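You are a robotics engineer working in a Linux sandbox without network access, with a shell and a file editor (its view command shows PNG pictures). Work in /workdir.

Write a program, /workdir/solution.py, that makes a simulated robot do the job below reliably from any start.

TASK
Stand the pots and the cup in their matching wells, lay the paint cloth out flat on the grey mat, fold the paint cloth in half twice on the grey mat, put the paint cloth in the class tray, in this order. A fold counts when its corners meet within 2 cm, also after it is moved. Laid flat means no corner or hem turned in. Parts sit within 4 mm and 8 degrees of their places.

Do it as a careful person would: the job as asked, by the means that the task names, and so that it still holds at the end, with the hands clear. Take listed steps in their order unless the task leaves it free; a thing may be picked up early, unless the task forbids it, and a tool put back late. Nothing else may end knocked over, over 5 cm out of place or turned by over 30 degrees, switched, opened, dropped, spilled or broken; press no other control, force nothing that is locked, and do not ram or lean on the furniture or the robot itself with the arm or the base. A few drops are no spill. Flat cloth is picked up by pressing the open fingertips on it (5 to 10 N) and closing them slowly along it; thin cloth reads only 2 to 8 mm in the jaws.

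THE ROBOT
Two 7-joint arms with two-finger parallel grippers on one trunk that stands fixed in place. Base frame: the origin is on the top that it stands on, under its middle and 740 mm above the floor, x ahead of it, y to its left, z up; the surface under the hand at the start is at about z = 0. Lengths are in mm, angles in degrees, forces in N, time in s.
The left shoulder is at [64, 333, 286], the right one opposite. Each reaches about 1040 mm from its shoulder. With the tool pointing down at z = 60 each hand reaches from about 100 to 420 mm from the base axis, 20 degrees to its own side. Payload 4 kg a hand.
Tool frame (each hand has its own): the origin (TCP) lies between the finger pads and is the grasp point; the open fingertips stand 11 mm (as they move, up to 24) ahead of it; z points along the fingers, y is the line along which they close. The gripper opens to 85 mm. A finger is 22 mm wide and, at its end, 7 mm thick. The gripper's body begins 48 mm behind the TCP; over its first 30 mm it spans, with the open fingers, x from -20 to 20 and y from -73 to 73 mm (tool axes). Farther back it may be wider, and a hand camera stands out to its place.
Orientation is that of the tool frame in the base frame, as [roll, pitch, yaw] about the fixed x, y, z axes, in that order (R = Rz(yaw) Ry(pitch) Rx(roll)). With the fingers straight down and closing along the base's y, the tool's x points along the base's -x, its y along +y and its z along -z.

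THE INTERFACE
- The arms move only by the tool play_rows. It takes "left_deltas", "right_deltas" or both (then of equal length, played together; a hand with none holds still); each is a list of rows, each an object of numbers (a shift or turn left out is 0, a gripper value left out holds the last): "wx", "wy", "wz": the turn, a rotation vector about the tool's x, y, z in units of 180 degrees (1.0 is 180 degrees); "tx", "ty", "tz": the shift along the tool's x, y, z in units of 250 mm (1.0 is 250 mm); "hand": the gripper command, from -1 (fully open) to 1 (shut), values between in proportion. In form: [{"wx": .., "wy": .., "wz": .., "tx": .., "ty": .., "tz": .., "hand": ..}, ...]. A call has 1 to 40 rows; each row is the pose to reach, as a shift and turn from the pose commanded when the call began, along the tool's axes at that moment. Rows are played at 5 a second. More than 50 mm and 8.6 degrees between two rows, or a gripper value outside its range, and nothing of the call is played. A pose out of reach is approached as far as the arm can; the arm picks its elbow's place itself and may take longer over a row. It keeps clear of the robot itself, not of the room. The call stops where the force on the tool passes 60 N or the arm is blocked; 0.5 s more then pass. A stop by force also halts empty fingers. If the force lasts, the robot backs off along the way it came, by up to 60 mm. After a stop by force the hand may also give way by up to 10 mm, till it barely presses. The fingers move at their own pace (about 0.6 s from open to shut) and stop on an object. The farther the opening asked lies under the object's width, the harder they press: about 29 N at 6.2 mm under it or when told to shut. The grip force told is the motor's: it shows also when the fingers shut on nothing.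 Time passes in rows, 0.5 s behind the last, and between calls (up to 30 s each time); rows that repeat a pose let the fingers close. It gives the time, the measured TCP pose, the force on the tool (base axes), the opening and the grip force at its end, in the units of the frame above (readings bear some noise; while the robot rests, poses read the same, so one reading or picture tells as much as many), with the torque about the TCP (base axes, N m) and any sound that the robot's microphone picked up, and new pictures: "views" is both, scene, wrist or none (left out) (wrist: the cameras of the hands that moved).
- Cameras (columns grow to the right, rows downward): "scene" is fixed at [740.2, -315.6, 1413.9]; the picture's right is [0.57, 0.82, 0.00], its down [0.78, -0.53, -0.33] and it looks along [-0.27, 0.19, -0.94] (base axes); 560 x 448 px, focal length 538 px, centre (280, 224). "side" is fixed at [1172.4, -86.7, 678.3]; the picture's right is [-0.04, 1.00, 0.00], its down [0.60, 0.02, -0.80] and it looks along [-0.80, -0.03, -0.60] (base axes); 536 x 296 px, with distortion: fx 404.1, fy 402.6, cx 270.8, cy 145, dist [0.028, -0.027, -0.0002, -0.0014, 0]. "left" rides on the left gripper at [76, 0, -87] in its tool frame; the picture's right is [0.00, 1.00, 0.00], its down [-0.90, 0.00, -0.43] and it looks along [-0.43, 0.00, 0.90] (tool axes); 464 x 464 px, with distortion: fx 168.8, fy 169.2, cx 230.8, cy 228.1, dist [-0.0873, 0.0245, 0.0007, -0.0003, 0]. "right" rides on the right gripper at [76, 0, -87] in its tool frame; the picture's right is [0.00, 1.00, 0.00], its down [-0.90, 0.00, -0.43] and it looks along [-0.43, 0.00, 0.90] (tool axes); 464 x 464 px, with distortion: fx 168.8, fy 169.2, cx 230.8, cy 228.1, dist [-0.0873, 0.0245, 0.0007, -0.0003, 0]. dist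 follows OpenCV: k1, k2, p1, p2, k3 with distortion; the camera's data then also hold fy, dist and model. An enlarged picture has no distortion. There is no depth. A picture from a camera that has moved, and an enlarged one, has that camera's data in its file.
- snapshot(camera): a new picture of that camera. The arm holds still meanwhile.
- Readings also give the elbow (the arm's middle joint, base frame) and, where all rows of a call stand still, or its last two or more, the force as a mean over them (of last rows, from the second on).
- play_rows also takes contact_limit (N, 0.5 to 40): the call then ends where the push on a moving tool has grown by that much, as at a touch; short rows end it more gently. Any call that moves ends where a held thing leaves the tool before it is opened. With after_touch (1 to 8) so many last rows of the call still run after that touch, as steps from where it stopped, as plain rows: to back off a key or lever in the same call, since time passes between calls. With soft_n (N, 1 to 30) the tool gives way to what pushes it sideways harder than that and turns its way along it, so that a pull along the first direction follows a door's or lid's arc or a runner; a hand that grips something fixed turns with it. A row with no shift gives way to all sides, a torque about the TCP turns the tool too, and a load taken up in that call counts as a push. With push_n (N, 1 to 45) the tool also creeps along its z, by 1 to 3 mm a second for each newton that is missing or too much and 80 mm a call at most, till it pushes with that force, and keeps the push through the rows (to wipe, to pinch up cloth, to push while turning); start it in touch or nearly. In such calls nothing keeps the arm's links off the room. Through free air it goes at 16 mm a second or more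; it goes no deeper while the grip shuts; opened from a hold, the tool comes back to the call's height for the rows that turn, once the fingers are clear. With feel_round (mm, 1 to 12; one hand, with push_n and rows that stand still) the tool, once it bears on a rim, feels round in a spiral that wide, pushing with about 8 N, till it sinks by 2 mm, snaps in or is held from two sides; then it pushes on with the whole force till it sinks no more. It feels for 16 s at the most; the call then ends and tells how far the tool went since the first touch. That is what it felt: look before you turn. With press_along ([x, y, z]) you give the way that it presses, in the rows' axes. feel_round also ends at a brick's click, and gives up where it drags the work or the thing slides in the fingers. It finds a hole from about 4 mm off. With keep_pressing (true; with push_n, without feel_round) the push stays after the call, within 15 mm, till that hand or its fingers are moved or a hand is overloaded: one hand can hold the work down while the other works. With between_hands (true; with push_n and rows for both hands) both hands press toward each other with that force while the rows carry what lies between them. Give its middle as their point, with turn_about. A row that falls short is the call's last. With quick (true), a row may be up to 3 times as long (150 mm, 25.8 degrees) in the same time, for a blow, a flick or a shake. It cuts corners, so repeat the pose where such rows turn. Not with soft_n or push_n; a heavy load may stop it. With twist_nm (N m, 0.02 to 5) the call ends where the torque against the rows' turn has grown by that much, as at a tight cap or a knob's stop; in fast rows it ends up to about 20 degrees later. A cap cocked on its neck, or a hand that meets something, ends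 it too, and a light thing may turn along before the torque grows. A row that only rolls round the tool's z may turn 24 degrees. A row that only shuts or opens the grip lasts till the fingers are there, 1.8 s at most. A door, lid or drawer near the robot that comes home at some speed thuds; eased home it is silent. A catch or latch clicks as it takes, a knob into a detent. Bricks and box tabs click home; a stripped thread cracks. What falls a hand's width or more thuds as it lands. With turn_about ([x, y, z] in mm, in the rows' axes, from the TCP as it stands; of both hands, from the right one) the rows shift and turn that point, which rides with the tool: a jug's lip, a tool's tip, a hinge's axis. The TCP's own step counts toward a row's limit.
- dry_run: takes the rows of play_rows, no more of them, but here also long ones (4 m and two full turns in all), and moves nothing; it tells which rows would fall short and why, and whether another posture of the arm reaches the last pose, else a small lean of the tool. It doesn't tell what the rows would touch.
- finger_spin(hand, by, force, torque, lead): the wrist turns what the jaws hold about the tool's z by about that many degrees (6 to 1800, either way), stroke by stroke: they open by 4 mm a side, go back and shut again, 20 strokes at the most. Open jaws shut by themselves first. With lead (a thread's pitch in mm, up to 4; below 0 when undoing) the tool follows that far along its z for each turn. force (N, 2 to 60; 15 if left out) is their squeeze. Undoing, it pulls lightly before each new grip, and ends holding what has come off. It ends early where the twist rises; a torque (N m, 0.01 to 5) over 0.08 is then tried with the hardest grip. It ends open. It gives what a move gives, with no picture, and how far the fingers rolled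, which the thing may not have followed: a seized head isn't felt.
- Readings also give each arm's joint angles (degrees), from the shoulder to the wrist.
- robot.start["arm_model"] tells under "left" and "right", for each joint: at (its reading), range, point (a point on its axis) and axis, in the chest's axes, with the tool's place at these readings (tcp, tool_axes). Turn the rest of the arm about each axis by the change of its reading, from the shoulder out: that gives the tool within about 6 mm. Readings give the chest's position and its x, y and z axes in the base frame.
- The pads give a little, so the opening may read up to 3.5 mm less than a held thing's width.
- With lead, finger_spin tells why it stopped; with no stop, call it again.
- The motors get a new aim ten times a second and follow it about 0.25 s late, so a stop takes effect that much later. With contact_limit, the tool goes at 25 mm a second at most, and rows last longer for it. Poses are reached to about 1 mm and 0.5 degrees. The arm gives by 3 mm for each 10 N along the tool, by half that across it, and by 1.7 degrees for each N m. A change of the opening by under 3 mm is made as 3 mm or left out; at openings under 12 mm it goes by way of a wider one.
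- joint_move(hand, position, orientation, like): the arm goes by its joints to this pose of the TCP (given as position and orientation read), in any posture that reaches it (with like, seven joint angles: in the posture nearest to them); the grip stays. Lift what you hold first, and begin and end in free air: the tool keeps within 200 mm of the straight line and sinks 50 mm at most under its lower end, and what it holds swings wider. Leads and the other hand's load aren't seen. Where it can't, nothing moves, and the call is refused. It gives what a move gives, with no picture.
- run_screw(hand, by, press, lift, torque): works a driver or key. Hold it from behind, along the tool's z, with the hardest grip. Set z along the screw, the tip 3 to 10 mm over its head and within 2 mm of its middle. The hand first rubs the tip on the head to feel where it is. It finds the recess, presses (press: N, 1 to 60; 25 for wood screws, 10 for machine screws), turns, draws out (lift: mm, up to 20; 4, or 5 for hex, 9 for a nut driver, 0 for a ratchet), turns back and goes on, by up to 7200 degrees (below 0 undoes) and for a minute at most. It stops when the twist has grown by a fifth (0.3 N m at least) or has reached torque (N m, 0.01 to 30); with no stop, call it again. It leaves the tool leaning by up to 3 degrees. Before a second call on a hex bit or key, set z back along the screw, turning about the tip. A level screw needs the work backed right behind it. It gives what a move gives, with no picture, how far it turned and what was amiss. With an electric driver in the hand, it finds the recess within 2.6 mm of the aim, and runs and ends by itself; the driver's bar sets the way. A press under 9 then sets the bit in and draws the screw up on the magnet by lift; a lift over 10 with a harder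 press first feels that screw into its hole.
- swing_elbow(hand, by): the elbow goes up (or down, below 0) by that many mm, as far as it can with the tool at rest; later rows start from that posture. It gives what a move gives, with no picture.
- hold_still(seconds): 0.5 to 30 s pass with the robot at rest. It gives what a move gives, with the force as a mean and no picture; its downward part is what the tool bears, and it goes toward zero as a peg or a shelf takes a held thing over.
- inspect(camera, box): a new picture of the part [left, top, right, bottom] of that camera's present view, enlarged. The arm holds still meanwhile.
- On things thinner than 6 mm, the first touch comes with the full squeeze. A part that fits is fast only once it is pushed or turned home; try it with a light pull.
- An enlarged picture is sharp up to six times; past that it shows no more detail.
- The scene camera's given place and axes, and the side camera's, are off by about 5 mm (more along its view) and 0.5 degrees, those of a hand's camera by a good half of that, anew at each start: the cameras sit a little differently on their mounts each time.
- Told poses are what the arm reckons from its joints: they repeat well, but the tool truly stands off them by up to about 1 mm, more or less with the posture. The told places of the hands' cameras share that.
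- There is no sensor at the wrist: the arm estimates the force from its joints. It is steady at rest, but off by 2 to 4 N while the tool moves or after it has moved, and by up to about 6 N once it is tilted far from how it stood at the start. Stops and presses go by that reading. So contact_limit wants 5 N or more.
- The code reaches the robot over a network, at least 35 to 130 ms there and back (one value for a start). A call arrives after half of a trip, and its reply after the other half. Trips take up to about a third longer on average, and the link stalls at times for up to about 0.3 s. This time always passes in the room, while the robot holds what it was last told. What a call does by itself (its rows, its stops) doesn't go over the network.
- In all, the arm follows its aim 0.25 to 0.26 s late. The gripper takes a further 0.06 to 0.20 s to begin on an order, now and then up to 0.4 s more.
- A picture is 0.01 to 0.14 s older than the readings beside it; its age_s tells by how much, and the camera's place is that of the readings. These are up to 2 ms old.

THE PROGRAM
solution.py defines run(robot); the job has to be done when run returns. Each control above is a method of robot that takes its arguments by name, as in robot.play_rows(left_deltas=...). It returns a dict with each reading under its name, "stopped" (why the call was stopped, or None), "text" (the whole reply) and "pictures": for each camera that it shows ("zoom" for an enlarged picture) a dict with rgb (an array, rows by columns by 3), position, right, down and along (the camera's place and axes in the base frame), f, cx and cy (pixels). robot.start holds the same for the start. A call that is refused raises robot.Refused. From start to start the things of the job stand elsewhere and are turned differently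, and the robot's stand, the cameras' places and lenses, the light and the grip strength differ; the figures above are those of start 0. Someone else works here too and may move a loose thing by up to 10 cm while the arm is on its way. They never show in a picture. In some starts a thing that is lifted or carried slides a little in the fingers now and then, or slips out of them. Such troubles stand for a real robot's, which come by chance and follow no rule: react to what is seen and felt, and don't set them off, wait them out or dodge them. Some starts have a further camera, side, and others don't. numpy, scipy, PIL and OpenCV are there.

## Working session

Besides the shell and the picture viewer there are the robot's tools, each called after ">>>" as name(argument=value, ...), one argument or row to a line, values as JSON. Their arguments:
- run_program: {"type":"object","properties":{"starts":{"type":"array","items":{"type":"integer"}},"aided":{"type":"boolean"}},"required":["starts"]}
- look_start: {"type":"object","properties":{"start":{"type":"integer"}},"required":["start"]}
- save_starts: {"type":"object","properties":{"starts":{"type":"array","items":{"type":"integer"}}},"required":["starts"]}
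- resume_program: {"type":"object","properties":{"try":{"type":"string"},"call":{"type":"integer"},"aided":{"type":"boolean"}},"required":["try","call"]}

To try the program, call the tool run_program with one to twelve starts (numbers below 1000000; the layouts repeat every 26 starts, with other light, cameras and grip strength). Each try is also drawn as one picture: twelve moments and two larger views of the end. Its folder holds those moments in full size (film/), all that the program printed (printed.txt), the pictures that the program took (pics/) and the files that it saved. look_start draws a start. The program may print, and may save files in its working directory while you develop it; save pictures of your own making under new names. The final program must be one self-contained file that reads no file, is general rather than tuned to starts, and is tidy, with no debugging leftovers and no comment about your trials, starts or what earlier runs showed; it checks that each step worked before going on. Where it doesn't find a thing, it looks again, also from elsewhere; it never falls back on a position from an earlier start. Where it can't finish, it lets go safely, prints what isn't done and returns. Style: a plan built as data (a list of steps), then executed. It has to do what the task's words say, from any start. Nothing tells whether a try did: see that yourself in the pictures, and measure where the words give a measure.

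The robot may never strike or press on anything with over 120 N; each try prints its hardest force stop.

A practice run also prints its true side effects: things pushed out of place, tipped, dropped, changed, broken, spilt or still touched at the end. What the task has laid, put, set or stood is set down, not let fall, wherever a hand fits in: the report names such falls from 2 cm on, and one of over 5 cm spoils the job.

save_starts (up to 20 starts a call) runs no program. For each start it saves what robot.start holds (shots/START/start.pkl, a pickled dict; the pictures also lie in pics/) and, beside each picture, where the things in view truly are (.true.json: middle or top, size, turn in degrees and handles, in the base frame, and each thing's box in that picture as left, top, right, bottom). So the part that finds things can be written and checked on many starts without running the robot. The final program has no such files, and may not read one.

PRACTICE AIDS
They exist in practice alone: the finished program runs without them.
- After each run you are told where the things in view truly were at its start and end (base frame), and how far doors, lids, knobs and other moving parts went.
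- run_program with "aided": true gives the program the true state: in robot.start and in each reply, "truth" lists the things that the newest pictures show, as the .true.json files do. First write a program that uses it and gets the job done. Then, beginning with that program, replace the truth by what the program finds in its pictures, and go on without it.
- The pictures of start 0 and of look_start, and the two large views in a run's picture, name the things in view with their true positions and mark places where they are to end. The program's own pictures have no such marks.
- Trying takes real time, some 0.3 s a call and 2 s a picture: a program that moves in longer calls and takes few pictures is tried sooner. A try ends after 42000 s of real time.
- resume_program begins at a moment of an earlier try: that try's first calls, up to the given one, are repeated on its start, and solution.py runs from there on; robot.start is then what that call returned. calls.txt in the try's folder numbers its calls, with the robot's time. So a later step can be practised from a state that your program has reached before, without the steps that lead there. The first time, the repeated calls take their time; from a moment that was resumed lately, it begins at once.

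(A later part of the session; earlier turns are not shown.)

```bash
cd /workdir; ls src; wc -l src/*.py; cat build.sh; grep -n "tray check" runs/046_start119/log.txt | head -20
```

```text
a_motion.py
b_camera.py
c_rigid.py
d_pots.py
e1.py
e10.py
e11.py
e12.py
e13.py
e14.py
e15.py
e16.py
e17.py
e18.py
e19.py
e2.py
e20.py
e20f.py
e21.py
e22.py
e23.py
e24.py
e24f.py
e3.py
e4.py
e5.py
e6.py
e7.py
e8.py
e9.py
f_sight.py
g_hands.py
g_work.py
h_plan.py
old_c_rigid.txt
old_d_pots.txt
old_f_hands.txt
old_f_hands2.txt
old_f_sight020.txt
old_g_hands020.txt
old_g_work020.txt
old_g_work033.txt
old_work027.txt
x_base.py
x_dev.py
x_exp.py
x_lab.py
   263 src/a_motion.py
   121 src/b_camera.py
   244 src/c_rigid.py
   453 src/d_pots.py
    18 src/e1.py
    46 src/e10.py
   135 src/e11.py
    19 src/e12.py
    36 src/e13.py
    73 src/e14.py
    19 src/e15.py
    26 src/e16.py
    18 src/e17.py
    69 src/e18.py
    15 src/e19.py
    14 src/e2.py
    71 src/e20.py
   119 src/e20f.py
    68 src/e21.py
    12 src/e22.py
    15 src/e23.py
    16 src/e24.py
    74 src/e24f.py
    15 src/e3.py
     8 src/e4.py
   102 src/e5.py
    68 src/e6.py
   105 src/e7.py
    79 src/e8.py
   130 src/e9.py
   222 src/f_sight.py
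   314 src/g_hands.py
   475 src/g_work.py
    58 src/h_plan.py
    61 src/x_base.py
    48 src/x_dev.py
    48 src/x_exp.py
    63 src/x_lab.py
  3740 total
#!/bin/sh
cd /workdir/src && cat a_motion.py b_camera.py c_rigid.py d_pots.py $(ls f_*.py g_*.py 2>/dev/null) x_dev.py $([ $1 = h_plan ] || echo x_exp.py) $1.py > ../solution.py && cd .. && python3 -c "import solution"
32:  tray check 4 [[-0.4, 0.7], [0.0, 0.7]]
50:  tray check 4 [[-1.1, 0.6], [-0.0, 0.6]]
89:  tray check 4 [[-3.3, -0.5], [-0.4, -0.5]]
109:  tray check 4 [[0.1, 0.2], [-0.1, 0.2]]
229:  tray check 3 [[-0.2, 0.1], [0.3, 0.1]]
292:  tray check 3 [[-0.4, 0.0], [0.3, 0.0]]
357:  tray check 3 [[0.1, 0.1], [0.0, 0.1]]
420:  tray check 3 [[-0.0, -0.2], [0.5, -0.3]]
485:  tray check 3 [[-0.0, -0.2], [0.2, -0.2]]
552:  tray check 3 [[-0.2, -0.5], [0.3, -0.5]]
615:  tray check 3 [[0.3, -0.7], [0.1, -0.7]]
680:  tray check 3 [[0.2, -1.0], [0.1, -1.0]]
742:  tray check 3 [[-0.0, 0.0], [-0.3, 0.0]]
803:  tray check 3 [[0.1, -0.1], [-0.1, -0.1]]
868:  tray check 3 [[0.1, -0.3], [-0.2, -0.3]]
```

```bash
cd /workdir; cat src/d_pots.py
```

```text
CAMERA_ON_TOOL = np.array([76.0, 0.0, -87.0])
PARK = {"left": Pose((400, 540, 330), 150), "right": Pose((460, -470, 330), 110)}
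REST = Pose((420, -250, 250), 180)
ROBOT_POSTS = np.array([(0, 0, 48, 50), (52, -11, 15, 105), (52, 11, 15, 105), (25, 0, 28, 105), (-10, 0, 28, 200),
                        (-50, 0, 32, 400), (-100, 0, 50, 900), (60, -330, 58, 340), (60, 330, 58, 340)], float)
SURVEY_LOOKS = [[((400, -330), 90), ((290, -130), 130)],
                [((520, -150), 90), ((360, -430), 60), ((230, -30), 170)],
                [((560, -400), 120), ((400, 50), 120), ((300, -200), 200)]]
TILTS = (0, -4, 4, *range(-56, -7, 8), *range(8, 57, 8))


def other(hand):
    return HANDS[hand == "left"]


def look_pose(hand, target, height, yaw):
    """The pose in which the hand's camera stands straight over a place."""
    pose = Pose((0, 0, 0), yaw)
    return wound(hand, pose.but(p=at(target, height) - pose.axes @ CAMERA_ON_TOOL))


def tool_pose(hand, point, yaw, tilt, depth):
    """The pose with a point this far ahead of the TCP, tilted about the line along which the jaws close."""
    pose = Pose((0, 0, 0), yaw, tilt * along(yaw))
    return wound(hand, pose.but(p=point - depth * pose.axes[:, 2]))


@functools.lru_cache
def hand_balls(gap):
    """Balls (x, y, z, radius in the tool frame) that cover the open hand and the wrist."""
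    balls = [(0, 0, -68, 21), (76, 0, -87, 25), (40, 0, -100, 25), (0, 0, -112, 38), (0, 0, -145, 46),
             (0, 0, -190, 50), (60, 0, -170, 35), (0, 0, -250, 50), (0, 0, -310, 60)]
    for side in (-1, 1):
        balls += [(x, side * (gap / 2 + 3.5), z, 4) for x in (-8, 0, 8) for z in (20, 12)]
        balls += [(0, side * (gap / 2 + 6), -2, 12), (0, side * (gap / 2 + 16), -32, 18)]
        balls += [(0, side * y, -68, 21) for y in (25, 48)]
    return np.array(balls, float)


def clearance(pose, gap, posts):
    """The least room between the hand and upright posts (x, y, radius, top)."""
    balls = hand_balls(gap)
    centres = pose.p + balls[:, :3] @ pose.axes.T
    beside = np.hypot(centres[:, :1] - posts[:, 0], centres[:, 1:2] - posts[:, 1]) - posts[:, 2]
    above = centres[:, 2:] - posts[:, 3]
    distance = np.where((beside > 0) | (above > 0), np.hypot(np.maximum(beside, 0), np.maximum(above, 0)),
                        np.maximum(beside, above))
    return float((distance - balls[:, 3:]).min(initial=1000.0))


def cloth_posts(views):
    """Upright posts that fill the heap of cloth."""
    grid = Grid(*TABLE, 4.0)
    seen = [view.sample(view.clear, grid.points()) for view in views]
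    tops = np.zeros(grid.x.shape)
    for z in (5, 20, 35):
        cloth = [view.sample(np.maximum(view.paints["beige"], view.paints["red"]), grid.points(z)) for view in views]
        likely = np.min([1 - shown * (1 - share) for shown, share in zip(seen, cloth)], axis=0) * np.max(seen, axis=0)
        labels, _ = ndimage.label(ndimage.binary_opening(cv2.blur(likely, (3, 3)) > 0.4, np.ones((3, 3))))
        tops[labels == 1 + np.argmax(np.bincount(labels.ravel(), minlength=2)[1:])] = z + 10
    tops = np.maximum(tops, np.minimum(80, 8 * ndimage.distance_transform_edt(tops > 0)))
    keep = (tops > 0) & (np.indices(tops.shape) % 2 == 0).all(axis=0)
    return np.column_stack([grid.x[keep], grid.y[keep], np.full(keep.sum(), 7.0), tops[keep]])


class Hold:
    """How a vessel sits in a hand: at which of its heights, how far ahead of the TCP, and at what tilt."""

    def __init__(self, hand, vessel, lie, yaw, tilt, slope, depth):
        self.hand, self.vessel, self.tilt, self.slope, self.depth = hand, vessel, tilt, slope, depth
        self.level = vessel.height / 2 if slope else vessel.height - 14
        self.hang = math.hypot(vessel.height / 2, vessel.rim) if slope else self.level
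        self.width = 2 * float(np.interp((self.level + 11) / vessel.height, *vessel.profile))
        self.open = round(2 * vessel.rim + 16)
        self.point = lie.centre + (self.level - vessel.height / 2) * lie.axis
        self.grasp = tool_pose(hand, self.point, yaw, tilt, depth)

    def pose(self, point, yaw, slope):
        """The hand's pose that has the held point there, with the vessel at that slope."""
        return tool_pose(self.hand, point, yaw, self.tilt - self.slope + slope, self.depth)


Goal = collections.namedtuple("Goal", "point yaw slope in_well")


class PotWork:
    """Stands the pots and the cup in their wells."""

    def __init__(self, rig):
        self.rig = rig
        self.tray = None
        self.lies = {}
        self.stood = set()
        self.upset = set()
        self.ruled_out = collections.defaultdict(list)
        self.cloth = np.zeros((0, 4))

    def way_to(self, hand, pose):
        """A way for the hand that stays above everything on the table."""
        here = self.rig.pose(hand)
        if norm((pose.p - here.p)[:2]) < 15 and abs(pose.yaw - here.yaw) < 15:
            return [pose]
        lifted = here.but(z=max(here.p[2], 115))
        return [lifted] + swing(hand, lifted, pose.but(z=max(pose.p[2], 115))) + [pose]

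    def look(self, hand, pose, gap=None):
        self.rig.move({hand: self.way_to(hand, pose)}, gap=gap, rest=1, views="wrist")
        return self.rig.view(hand)

    def park(self, hand):
        if norm(self.rig.pose(hand).p - PARK[hand].p) > 30:
            self.rig.move({hand: self.way_to(hand, PARK[hand])})

    def barred(self, vessel):
        """Circles in which the vessel isn't looked for from afar."""
        wells = [(*self.tray.well(v), 36) for v in VESSELS if v is vessel or vessel not in self.upset]
        heap = [post[:3] for post in self.cloth if post[3] > 40 and vessel not in self.upset]
        return wells + heap + [post[:3] for post in ROBOT_POSTS] + self.ruled_out[vessel]

    def survey(self, looks):
        """Looks over the table from above and notes where the vessels and the cloth are."""
        rig, views = self.rig, []
        for target, yaw in looks:
            here = {hand: rig.pose(hand) for hand in HANDS}
            goal = {"right": look_pose("right", target, 400, yaw), "left": PARK["left"]}
            rig.move({hand: [here[hand].but(z=max(here[hand].p[2], 150)), goal[hand]] for hand in HANDS},
                     gap=FULL_GAP, rest=1, views="wrist")
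            views.append(rig.view("right"))
        self.cloth = cloth_posts(views)
        self.tray = self.tray or find_tray(views)
        for vessel in (set(VESSELS) - self.stood) if self.tray else ():
            place, sure = find_vessel(views, vessel, Grid(*TABLE, 3.0), self.barred(vessel))
            log("survey", vessel.name, place, round(sure, 2), true_xy(rig, vessel))  #D
            if sure > 0.35:
                self.lies[vessel] = Lie(at(place, vessel.height / 2), UP, 0.0)

    def look_at_tray(self, yaw, height, beyond=0.0):
        view = self.look("right", look_pose("right", self.tray.place(Tray.DOTS[2] + (beyond, 0)), height, yaw))
        dots = find_dots(view, self.tray, 10)
        if len(dots) < 3:
            self.tray = find_tray([view]) or self.tray
            dots = find_dots(view, self.tray, 10)
        return view, dots

    def find_wells(self):
        """Finds the tray; its marks, seen closely from several sides, also tell how the camera sits."""
        for looks in SURVEY_LOOKS:
            self.survey(looks)
            sightings = []
            for yaw, height in ((90, 260), (90, 190), (175, 190), (260, 200)) if self.tray else ():
                view, dots = self.look_at_tray(yaw, height)
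                if len(dots) >= 3:
                    sightings.append((view, dots))
                    self.tray = fit_tray(self.tray, sightings[-1:], False)[0]
            if len(sightings) >= 2:
                tray, mount, miss = fit_tray(self.tray, sightings, True)
                log("tray", tray.centre.round(2), round(tray.yaw, 2), tray.paints, mount.round(2), miss)  #D
                if miss < 2:
                    self.tray, self.rig.mount["right"] = tray, mount
                    return
            self.tray = None
        raise Trouble("the tray's wells weren't found")

    def check_tray(self):
        """Looks where the tray is now, and returns that view."""
        yaw = self.tray.yaw + (90 if self.rig.pose("right").yaw < 180 else 270)
        for height in (200, 380, 200):
            view, dots = self.look_at_tray(yaw, height, 55)
            if len(dots) >= 3 and height < 300:
                tray = fit_tray(self.tray, [(view, dots)], False)[0]
                log("  tray check", len(dots), (tray.dots() - self.tray.dots())[[0, 4], :2].round(1).tolist())  #D
                if np.abs(tray.dots() - self.tray.dots()).max() > 0.8:
                    self.tray = tray
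                break
        return view

    def tray_stays(self):
        """Whether the marks that show past the held vessel are still where they were."""
        view = self.rig.view("right")
        misses = [norm(pixel - view.pixels(self.tray.dots()[k])) for k, pixel in find_dots(view, self.tray, 10).items()]
        log("  dots", np.round(misses, 2))  #D
        return bool(misses) and np.median(misses) < 2.5

    def posts(self, but):
        """The table, the tray and the other vessels."""
        posts = [(300, 0, 2000, 0), (*self.tray.place(Tray.BAY), 135, Tray.FLOOR)]
        posts += [(*self.tray.place((u, v)), 15, Tray.TOP) for u in (-106, -90, -74) for v in np.linspace(-109, 109, 15)]
        walls = [(117, v) for v in range(-120, 121, 6)] + [(u, v) for u in range(-60, 120, 6) for v in (-120, 120)]
        posts += [(*self.tray.place(uv), 4, Tray.TOP) for uv in walls]
        for vessel, lie in self.lies.items():
            radius = vessel.rim + 1 + norm(lie.axis[:2]) * vessel.height / 3
            posts += [(*lie.centre[:2], radius, lie.centre[2] + vessel.height / 2)] * (vessel is not but)
        posts += [(*self.tray.well(v), v.rim + 1, v.height + Tray.FLOOR) for v in self.stood - {but}]
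        return np.array(posts, float)

    def holds(self, hand, vessel, lie):
        """The ways to grip the vessel that leave room for the hand, each with its cost."""
        slope = math.degrees(math.acos(np.clip(lie.axis[2], -1, 1)))
        turns = [(heading(lie.axis), slope), (heading(lie.axis) + 180, -slope)]
        if abs(lie.axis[2]) > 0.98:
            turns = [(yaw, end) for yaw in range(0, 360, 10) for end in ((0,) if slope < 90 else (180, -180))]
        posts, here, found = self.posts(vessel), self.rig.pose(hand), []
        near = self.cloth[np.linalg.norm(self.cloth[:, :2] - lie.centre[:2], axis=1) < vessel.rim + 45, :2]
        best_depth = 21 if len(near) and len(turns) > 2 else 13
        for (yaw, slope), tilt, depth in itertools.product(turns, TILTS, (13, 17, 21, 24)[:4 if len(turns) == 2 else 3]):
            hold = Hold(hand, vessel, lie, yaw, tilt, slope, depth)
            spare = posture(hand, hold.grasp)[1]
            if spare < 2 or depth == 17 and not slope:
                continue
            room, own, soft = (clearance(hold.grasp, hold.open, some) for some in (posts, ROBOT_POSTS, self.cloth))
            fingers = hold.point[:2] + np.outer((-1, 1), hold.open / 2 * along(yaw + 90))
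            on_cloth = (np.linalg.norm(near[:, None] - fingers, axis=2) < 20).sum()
            if room > 1.5 and own > -14:
                found.append((2.0 * max(14 - room, 0) * (not slope) + 1.5 * max(20 - own, 0) + 3.0 * max(8 - soft, 0)
                              + 0.5 * abs(tilt) + 0.08 * max(18 - spare, 0) ** 2 + 3.0 * abs(depth - best_depth)
                              + 3.0 * on_cloth + 0.03 * abs(hold.grasp.yaw - here.yaw), hold))
        return sorted(found, key=lambda option: option[0])

    def best_goal(self, hold, wells=True):
        """Where to take a held vessel, with the cost: its well, else upright on the mat, else lying there."""
        vessel, posts, options = hold.vessel, self.posts(hold.vessel), []
        if wells and hold.hand == "right" and not hold.slope:
            point = at(self.tray.well(vessel), Tray.FLOOR + hold.level)
            options += [(0, Goal(point, self.tray.yaw + turn, 0, True)) for turn in (90, 270)]
        for spot in (self.tray.place((u, v)) for v in (310, 390) for u in (-60, -150, 30)):
            if all(norm(lie.centre[:2] - spot) > 90 for v, lie in self.lies.items() if v is not vessel):
                bearing = heading(spot - SHOULDER[hold.hand][:2])
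                options += [(100, Goal(at(spot, hold.level), bearing + turn, 0, False)) for turn in range(30, 331, 30)]
                options += [(200, Goal(at(spot, vessel.rim), bearing + turn, math.copysign(90, hold.slope), False))
                            for turn in (90, 270) if hold.slope]
        ranked = sorted(((cost + 0.05 * abs(hold.pose(*goal[:3]).yaw - hold.grasp.yaw), goal) for cost, goal in options
                         if abs(hold.tilt - hold.slope + goal.slope) < 73), key=lambda option: option[0])
        for cost, goal in ranked:
            poses = [hold.pose(goal.point, goal.yaw, slope) for slope in (goal.slope, hold.slope)]
            if (min(posture(hold.hand, pose)[1] for pose in poses) > (6 if goal.in_well else 14)
                    and clearance(poses[0], round(hold.width + 10), posts) > 1):
                return cost, goal
        return math.inf, None

    def carry_way(self, hold, start, goal):
        """The way of a held vessel to over its goal, just clear of what stands between."""
        hand, options = hold.hand, []
        posts = np.vstack([self.posts(hold.vessel), self.cloth])
        over = hold.pose(goal.point, goal.yaw, hold.slope)
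        round_the_heap = hold.pose(at(self.tray.place((-80, 160)), 0), goal.yaw, hold.slope)
        for stops in ([start, over], [start, round_the_heap, over])[:1 + goal.in_well]:
            way = [start] + [pose for a, b in zip(stops, stops[1:]) for pose in swing(hand, a, b)]
            poses = [a.toward(b, share) for a, b in zip(way, way[1:]) for share in np.linspace(0, 1, 6)]
            line = np.array([pose.p + hold.depth * pose.axes[:, 2] for pose in poses])[:, :2]
            gaps = np.linalg.norm(line[:, None] - posts[:, :2], axis=2) - posts[:, 2] - hold.vessel.rim
            close = gaps.min(axis=0) < np.clip(np.minimum(gaps[0], gaps[-1]) - 4, 2, 20)
            z = posts[close, 3].max() + 10 + hold.hang - hold.depth * start.axes[2, 2]
            z = max(z, hold.grasp.p[2] + 12)
            while z < 200 and min(clearance(pose.but(z=z), round(hold.width), posts) for pose in poses[::2]) < 7:
                z += 10
            options.append((z + 0.15 * np.linalg.norm(np.diff(line, axis=0), axis=1).sum(), [p.but(z=z) for p in way]))
        way = min(options, key=lambda option: option[0])[1]
        if goal.slope != hold.slope:
            high = at(goal.point, hold.hang + 10)
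            way += [hold.pose(high, goal.yaw, slope) for slope in np.linspace(hold.slope, goal.slope, 5)]
        return way

    def plan(self, hand, vessel, lie):
        """A hold and a goal for which the robot finds the whole way in reach, or None."""
        holds, refused = self.holds(hand, vessel, lie), []
        while holds and len(refused) < 12:
            options = []
            for cost, hold in holds:
                if options and cost > min(option[0] for option in options):
                    break
                more, goal = self.best_goal(hold)
                options.append((cost + more, hold, goal))
            _, hold, goal = min(options, key=lambda option: option[0])
            if goal is None:
                break
            log("  try", hand, round(hold.grasp.yaw), hold.tilt, round(hold.slope), hold.depth, goal, round(_, 1))  #D
            way = self.way_to(hand, hold.grasp.shifted(50 * UP)) + [hold.grasp]
            if self.rig.reachable({hand: way + self.carry_way(hold, hold.grasp, goal) + [hold.pose(*goal[:3])]}):
                return hold, goal
            refused.append(hold)
            if len(refused) != 2 or not self.rig.reset_elbow(hand, PARK[hand] if hand == "left" else REST):
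                holds = [(cost, h) for cost, h in holds
                         if abs(h.grasp.yaw - hold.grasp.yaw) > 25 or abs(h.tilt - hold.tilt) > 10]
        return None

    def sight(self, hold, lie):
        """Hovers over a standing vessel and tells where the hand's camera sees it, or None."""
        vessel = hold.vessel
        view = self.look(hold.hand, hold.grasp.but(z=vessel.height + 50), hold.open)
        place, sure = find_vessel([view], vessel, Grid.around(lie.centre, 170, 2.0), self.barred(vessel))
        seen = fit_vessel([view], vessel, at(place, vessel.height / 2), UP, (5, 0, 0))
        log("  sight", vessel.name, round(sure, 2), seen.centre.round(1), round(seen.score, 2), true_xy(self.rig, vessel))  #D
        return seen if sure > 0.4 and seen.score > (0.75 if norm(seen.centre - lie.centre) < 30 else 0.5) else None

    def examine(self, vessel, near):
        """Looks at a vessel closely from three sides; returns how it lies, or None."""
        hand, views = "right", []
        posts, target = np.vstack([self.posts(vessel), self.cloth, ROBOT_POSTS]), at(near, 25)
        poses = [tool_pose(hand, target, yaw, tilt, depth) for yaw in range(0, 360, 20)
                 for tilt in range(-40, 41, 10) for depth in (85, 130)]
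        poses = [pose for pose in poses if posture(hand, pose)[1] > 10 and clearance(pose, FULL_GAP, posts) > 20]
        for _ in range(9):
            def merit(pose):
                camera = pose.p + pose.axes @ CAMERA_ON_TOOL - target
                apart = min((norm(unit(camera) - unit(view.position - target)) for view in views), default=0.0)
                return (min(apart, 0.7) + 0.5 * min(unit(camera)[2], 0.85) - norm(camera) / 400
                        - norm(pose.lean) / 300 - abs(pose.yaw - self.rig.pose(hand).yaw) / 1200)

            if len(views) == 3 or not poses:
                break
            pose = max(poses, key=merit)
            poses = [p for p in poses if abs(p.yaw - pose.yaw) > 25 or norm(p.lean - pose.lean) > 15]
            if self.rig.reachable({hand: self.way_to(hand, pose)}):
                views.append(self.look(hand, pose, FULL_GAP))
        lie = fit_any_lie(views, vessel, near) if len(views) > 1 else None
        log("  examine", vessel.name, len(views), lie, true_xy(self.rig, vessel))  #D
        return lie if lie and lie.score > 0.72 else None

    def lower(self, hand, pose):
        """Goes down to a pose or to the first touch; returns how high above the pose that was."""
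        for _ in range(4):
            before = self.rig.now[hand + "_ft_force"][2]
            stopped = self.rig.move({hand: pose}, speed=25, contact_limit=8)
            if not stopped or self.rig.now[hand + "_ft_force"][2] > min(before + 3, 4):
                break
        return self.rig.pose(hand).p[2] - pose.p[2]

    def grip(self, hold):
        """Closes the hand on the vessel; tells whether it holds it."""
        rig, hand = self.rig, hold.hand
        rig.move({hand: self.way_to(hand, hold.grasp.shifted(32 * UP))}, gap=hold.open)
        if self.lower(hand, hold.grasp) < 4:
            rig.move({hand: hold.grasp}, gap=hold.width - hold.vessel.squeeze, rest=1)
            if self.holding(hold) and rig.gap(hand) < 2 * hold.vessel.rim + 3:
                return True
        self.let_go(hold)
        return False

    def holding(self, hold):
        return self.rig.gap(hold.hand) > hold.width - hold.vessel.squeeze + 1.8

    def let_go(self, hold):
        here = self.rig.pose(hold.hand)
        gap = 2 * hold.vessel.rim + 10
        self.rig.play({hold.hand: [(here, gap)] * 2 + [(here.shifted(k * 15 * UP), gap) for k in (1, 2, 4)]})

    def insert(self, hold, goal):
        """Lowers the held vessel into its well; tells whether it went in."""
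        rig, hand = self.rig, hold.hand
        if not self.tray_stays():
            self.check_tray()
            goal = goal._replace(point=at(self.tray.well(hold.vessel), goal.point[2]),
                                 yaw=goal.yaw + wrap(2 * (self.tray.yaw + 90 - goal.yaw)) / 2)
            rig.move({hand: self.way_to(hand, hold.pose(*goal[:3]).shifted(60 * UP))})
        floor = hold.pose(*goal[:3]).shifted(-2 * UP)
        height = self.lower(hand, floor)
        log("  insert height", round(height, 2))  #D
        if 7 < height < 32 and self.holding(hold):
            down = [float(v) for v in rig.pose(hand).axes.T @ -UP]
            rig.move({hand: rig.pose(hand)}, rest=1, push_n=10, feel_round=4, press_along=down)
            log("  felt", round(rig.pose(hand).p[2] - floor.p[2], 1))  #D
            return rig.pose(hand).p[2] - floor.p[2] < max(9, height - 10)
        return height <= 7

    def move_vessel(self, hold, goal):
        """Takes the vessel to its goal; returns the place at which it was set down, or None."""
        rig, hand = self.rig, hold.hand
        if not self.grip(hold):
            return hold.point
        while goal:
            rig.move({hand: self.carry_way(hold, rig.pose(hand), goal)}, speed=170, rest=1, views="wrist")
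            log("  over goal", goal.point.round(1), true_xy(rig, hold.vessel))  #D
            if not self.holding(hold):
                break
            if not goal.in_well:
                self.lower(hand, hold.pose(*goal[:3]).shifted(-4 * UP))
            elif not self.insert(hold, goal) and self.holding(hold):
                log("  insert failed")  #D
                rig.move({hand: rig.pose(hand).shifted(20 * UP)})
                goal = self.best_goal(hold, wells=False)[1]
                continue
            held = self.holding(hold)
            self.let_go(hold)
            return goal.point if held else None
        log("  DROPPED")  #D
        self.let_go(hold)
        return None

    def is_seated(self, vessel, view):
        """Whether the view shows the vessel upright in its well."""
        shown = vessel._replace(height=vessel.height + Tray.FLOOR - Tray.TOP, foot=vessel.foot + 1.2)
        centre = at(self.tray.well(vessel), Tray.TOP + shown.height / 2)
        lie = fit_vessel([view], shown, centre, UP, (3, 0, 0))
        log("  seated?", vessel.name, (lie.centre - centre)[:2].round(1), round(lie.score, 2), true_xy(self.rig, vessel))  #D
        return lie.score > 0.7 and norm(lie.centre - centre) < 4

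    def restand(self):
        """Looks at the wells once more, and stands again what is no longer in its own."""
        view = self.check_tray()
        self.stood = {vessel for vessel in VESSELS if self.is_seated(vessel, view)}
        for vessel in VESSELS:
            if vessel not in self.stood:
                self.lies[vessel] = Lie(at(self.tray.well(vessel), vessel.height / 2), UP, 0.0)
                self.stand(vessel)

    def locate(self, vessel, searches):
        """Searches for a vessel whose place isn't known; at last it may be at its own well."""
        self.survey(SURVEY_LOOKS[searches % len(SURVEY_LOOKS)])
        if vessel in self.upset and (vessel not in self.lies or searches % 2):
            self.lies[vessel] = Lie(at(self.tray.well(vessel), vessel.height / 2), UP, 0.0)

    def stand(self, vessel):
        searches = 0
        for _ in range(24):
            overtime()  #D
            if vessel not in self.lies:
                self.locate(vessel, searches)
                searches += 1
                continue
            lie = noted = self.lies.pop(vessel)
            if vessel in self.upset:
                if norm(noted.centre[:2] - self.tray.centre) < 200 and self.is_seated(vessel, self.check_tray()):
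                    self.stood.add(vessel)
                    log("STOOD", vessel.name, self.rig.now["t"], "empty:", [(v.paint, round(fit_vessel([self.rig.view("right")], v._replace(height=v.height - 14, foot=v.foot + 1.2), at(self.tray.well(v), 20 + (v.height - 14) / 2), UP, (3, 0, 0), 5).score, 2)) for v in VESSELS if v not in self.stood and vessel is CUP])  #D
                    return
                lie = self.examine(vessel, noted.centre)
                if lie is None:
                    self.ruled_out[vessel].append((*noted.centre[:2], 25))
                    continue
            plan = self.plan("right", vessel, lie)
            if plan is None:
                self.park("right")
                plan = self.plan("left", vessel, lie)
            if plan is None:
                self.ruled_out[vessel].append((*lie.centre[:2], 25))
                continue
            hold, goal = plan
            if vessel not in self.upset:
                lie = self.sight(hold, noted)
                if lie is None or norm(lie.centre - noted.centre) > 15:
                    self.lies[vessel] = lie or noted
                    self.upset |= {vessel} if lie is None else set()
                    self.park("left")
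                    continue
                hold = Hold(hold.hand, vessel, lie, hold.grasp.yaw, hold.tilt, 0, hold.depth)
            place = self.move_vessel(hold, goal)
            self.park("left")
            self.ruled_out[vessel].clear()
            self.upset.add(vessel)
            if place is not None:
                self.lies[vessel] = Lie(at(place, vessel.height / 2), UP, 0.0)
        raise Trouble("the %s isn't in its well" % vessel.name)
```

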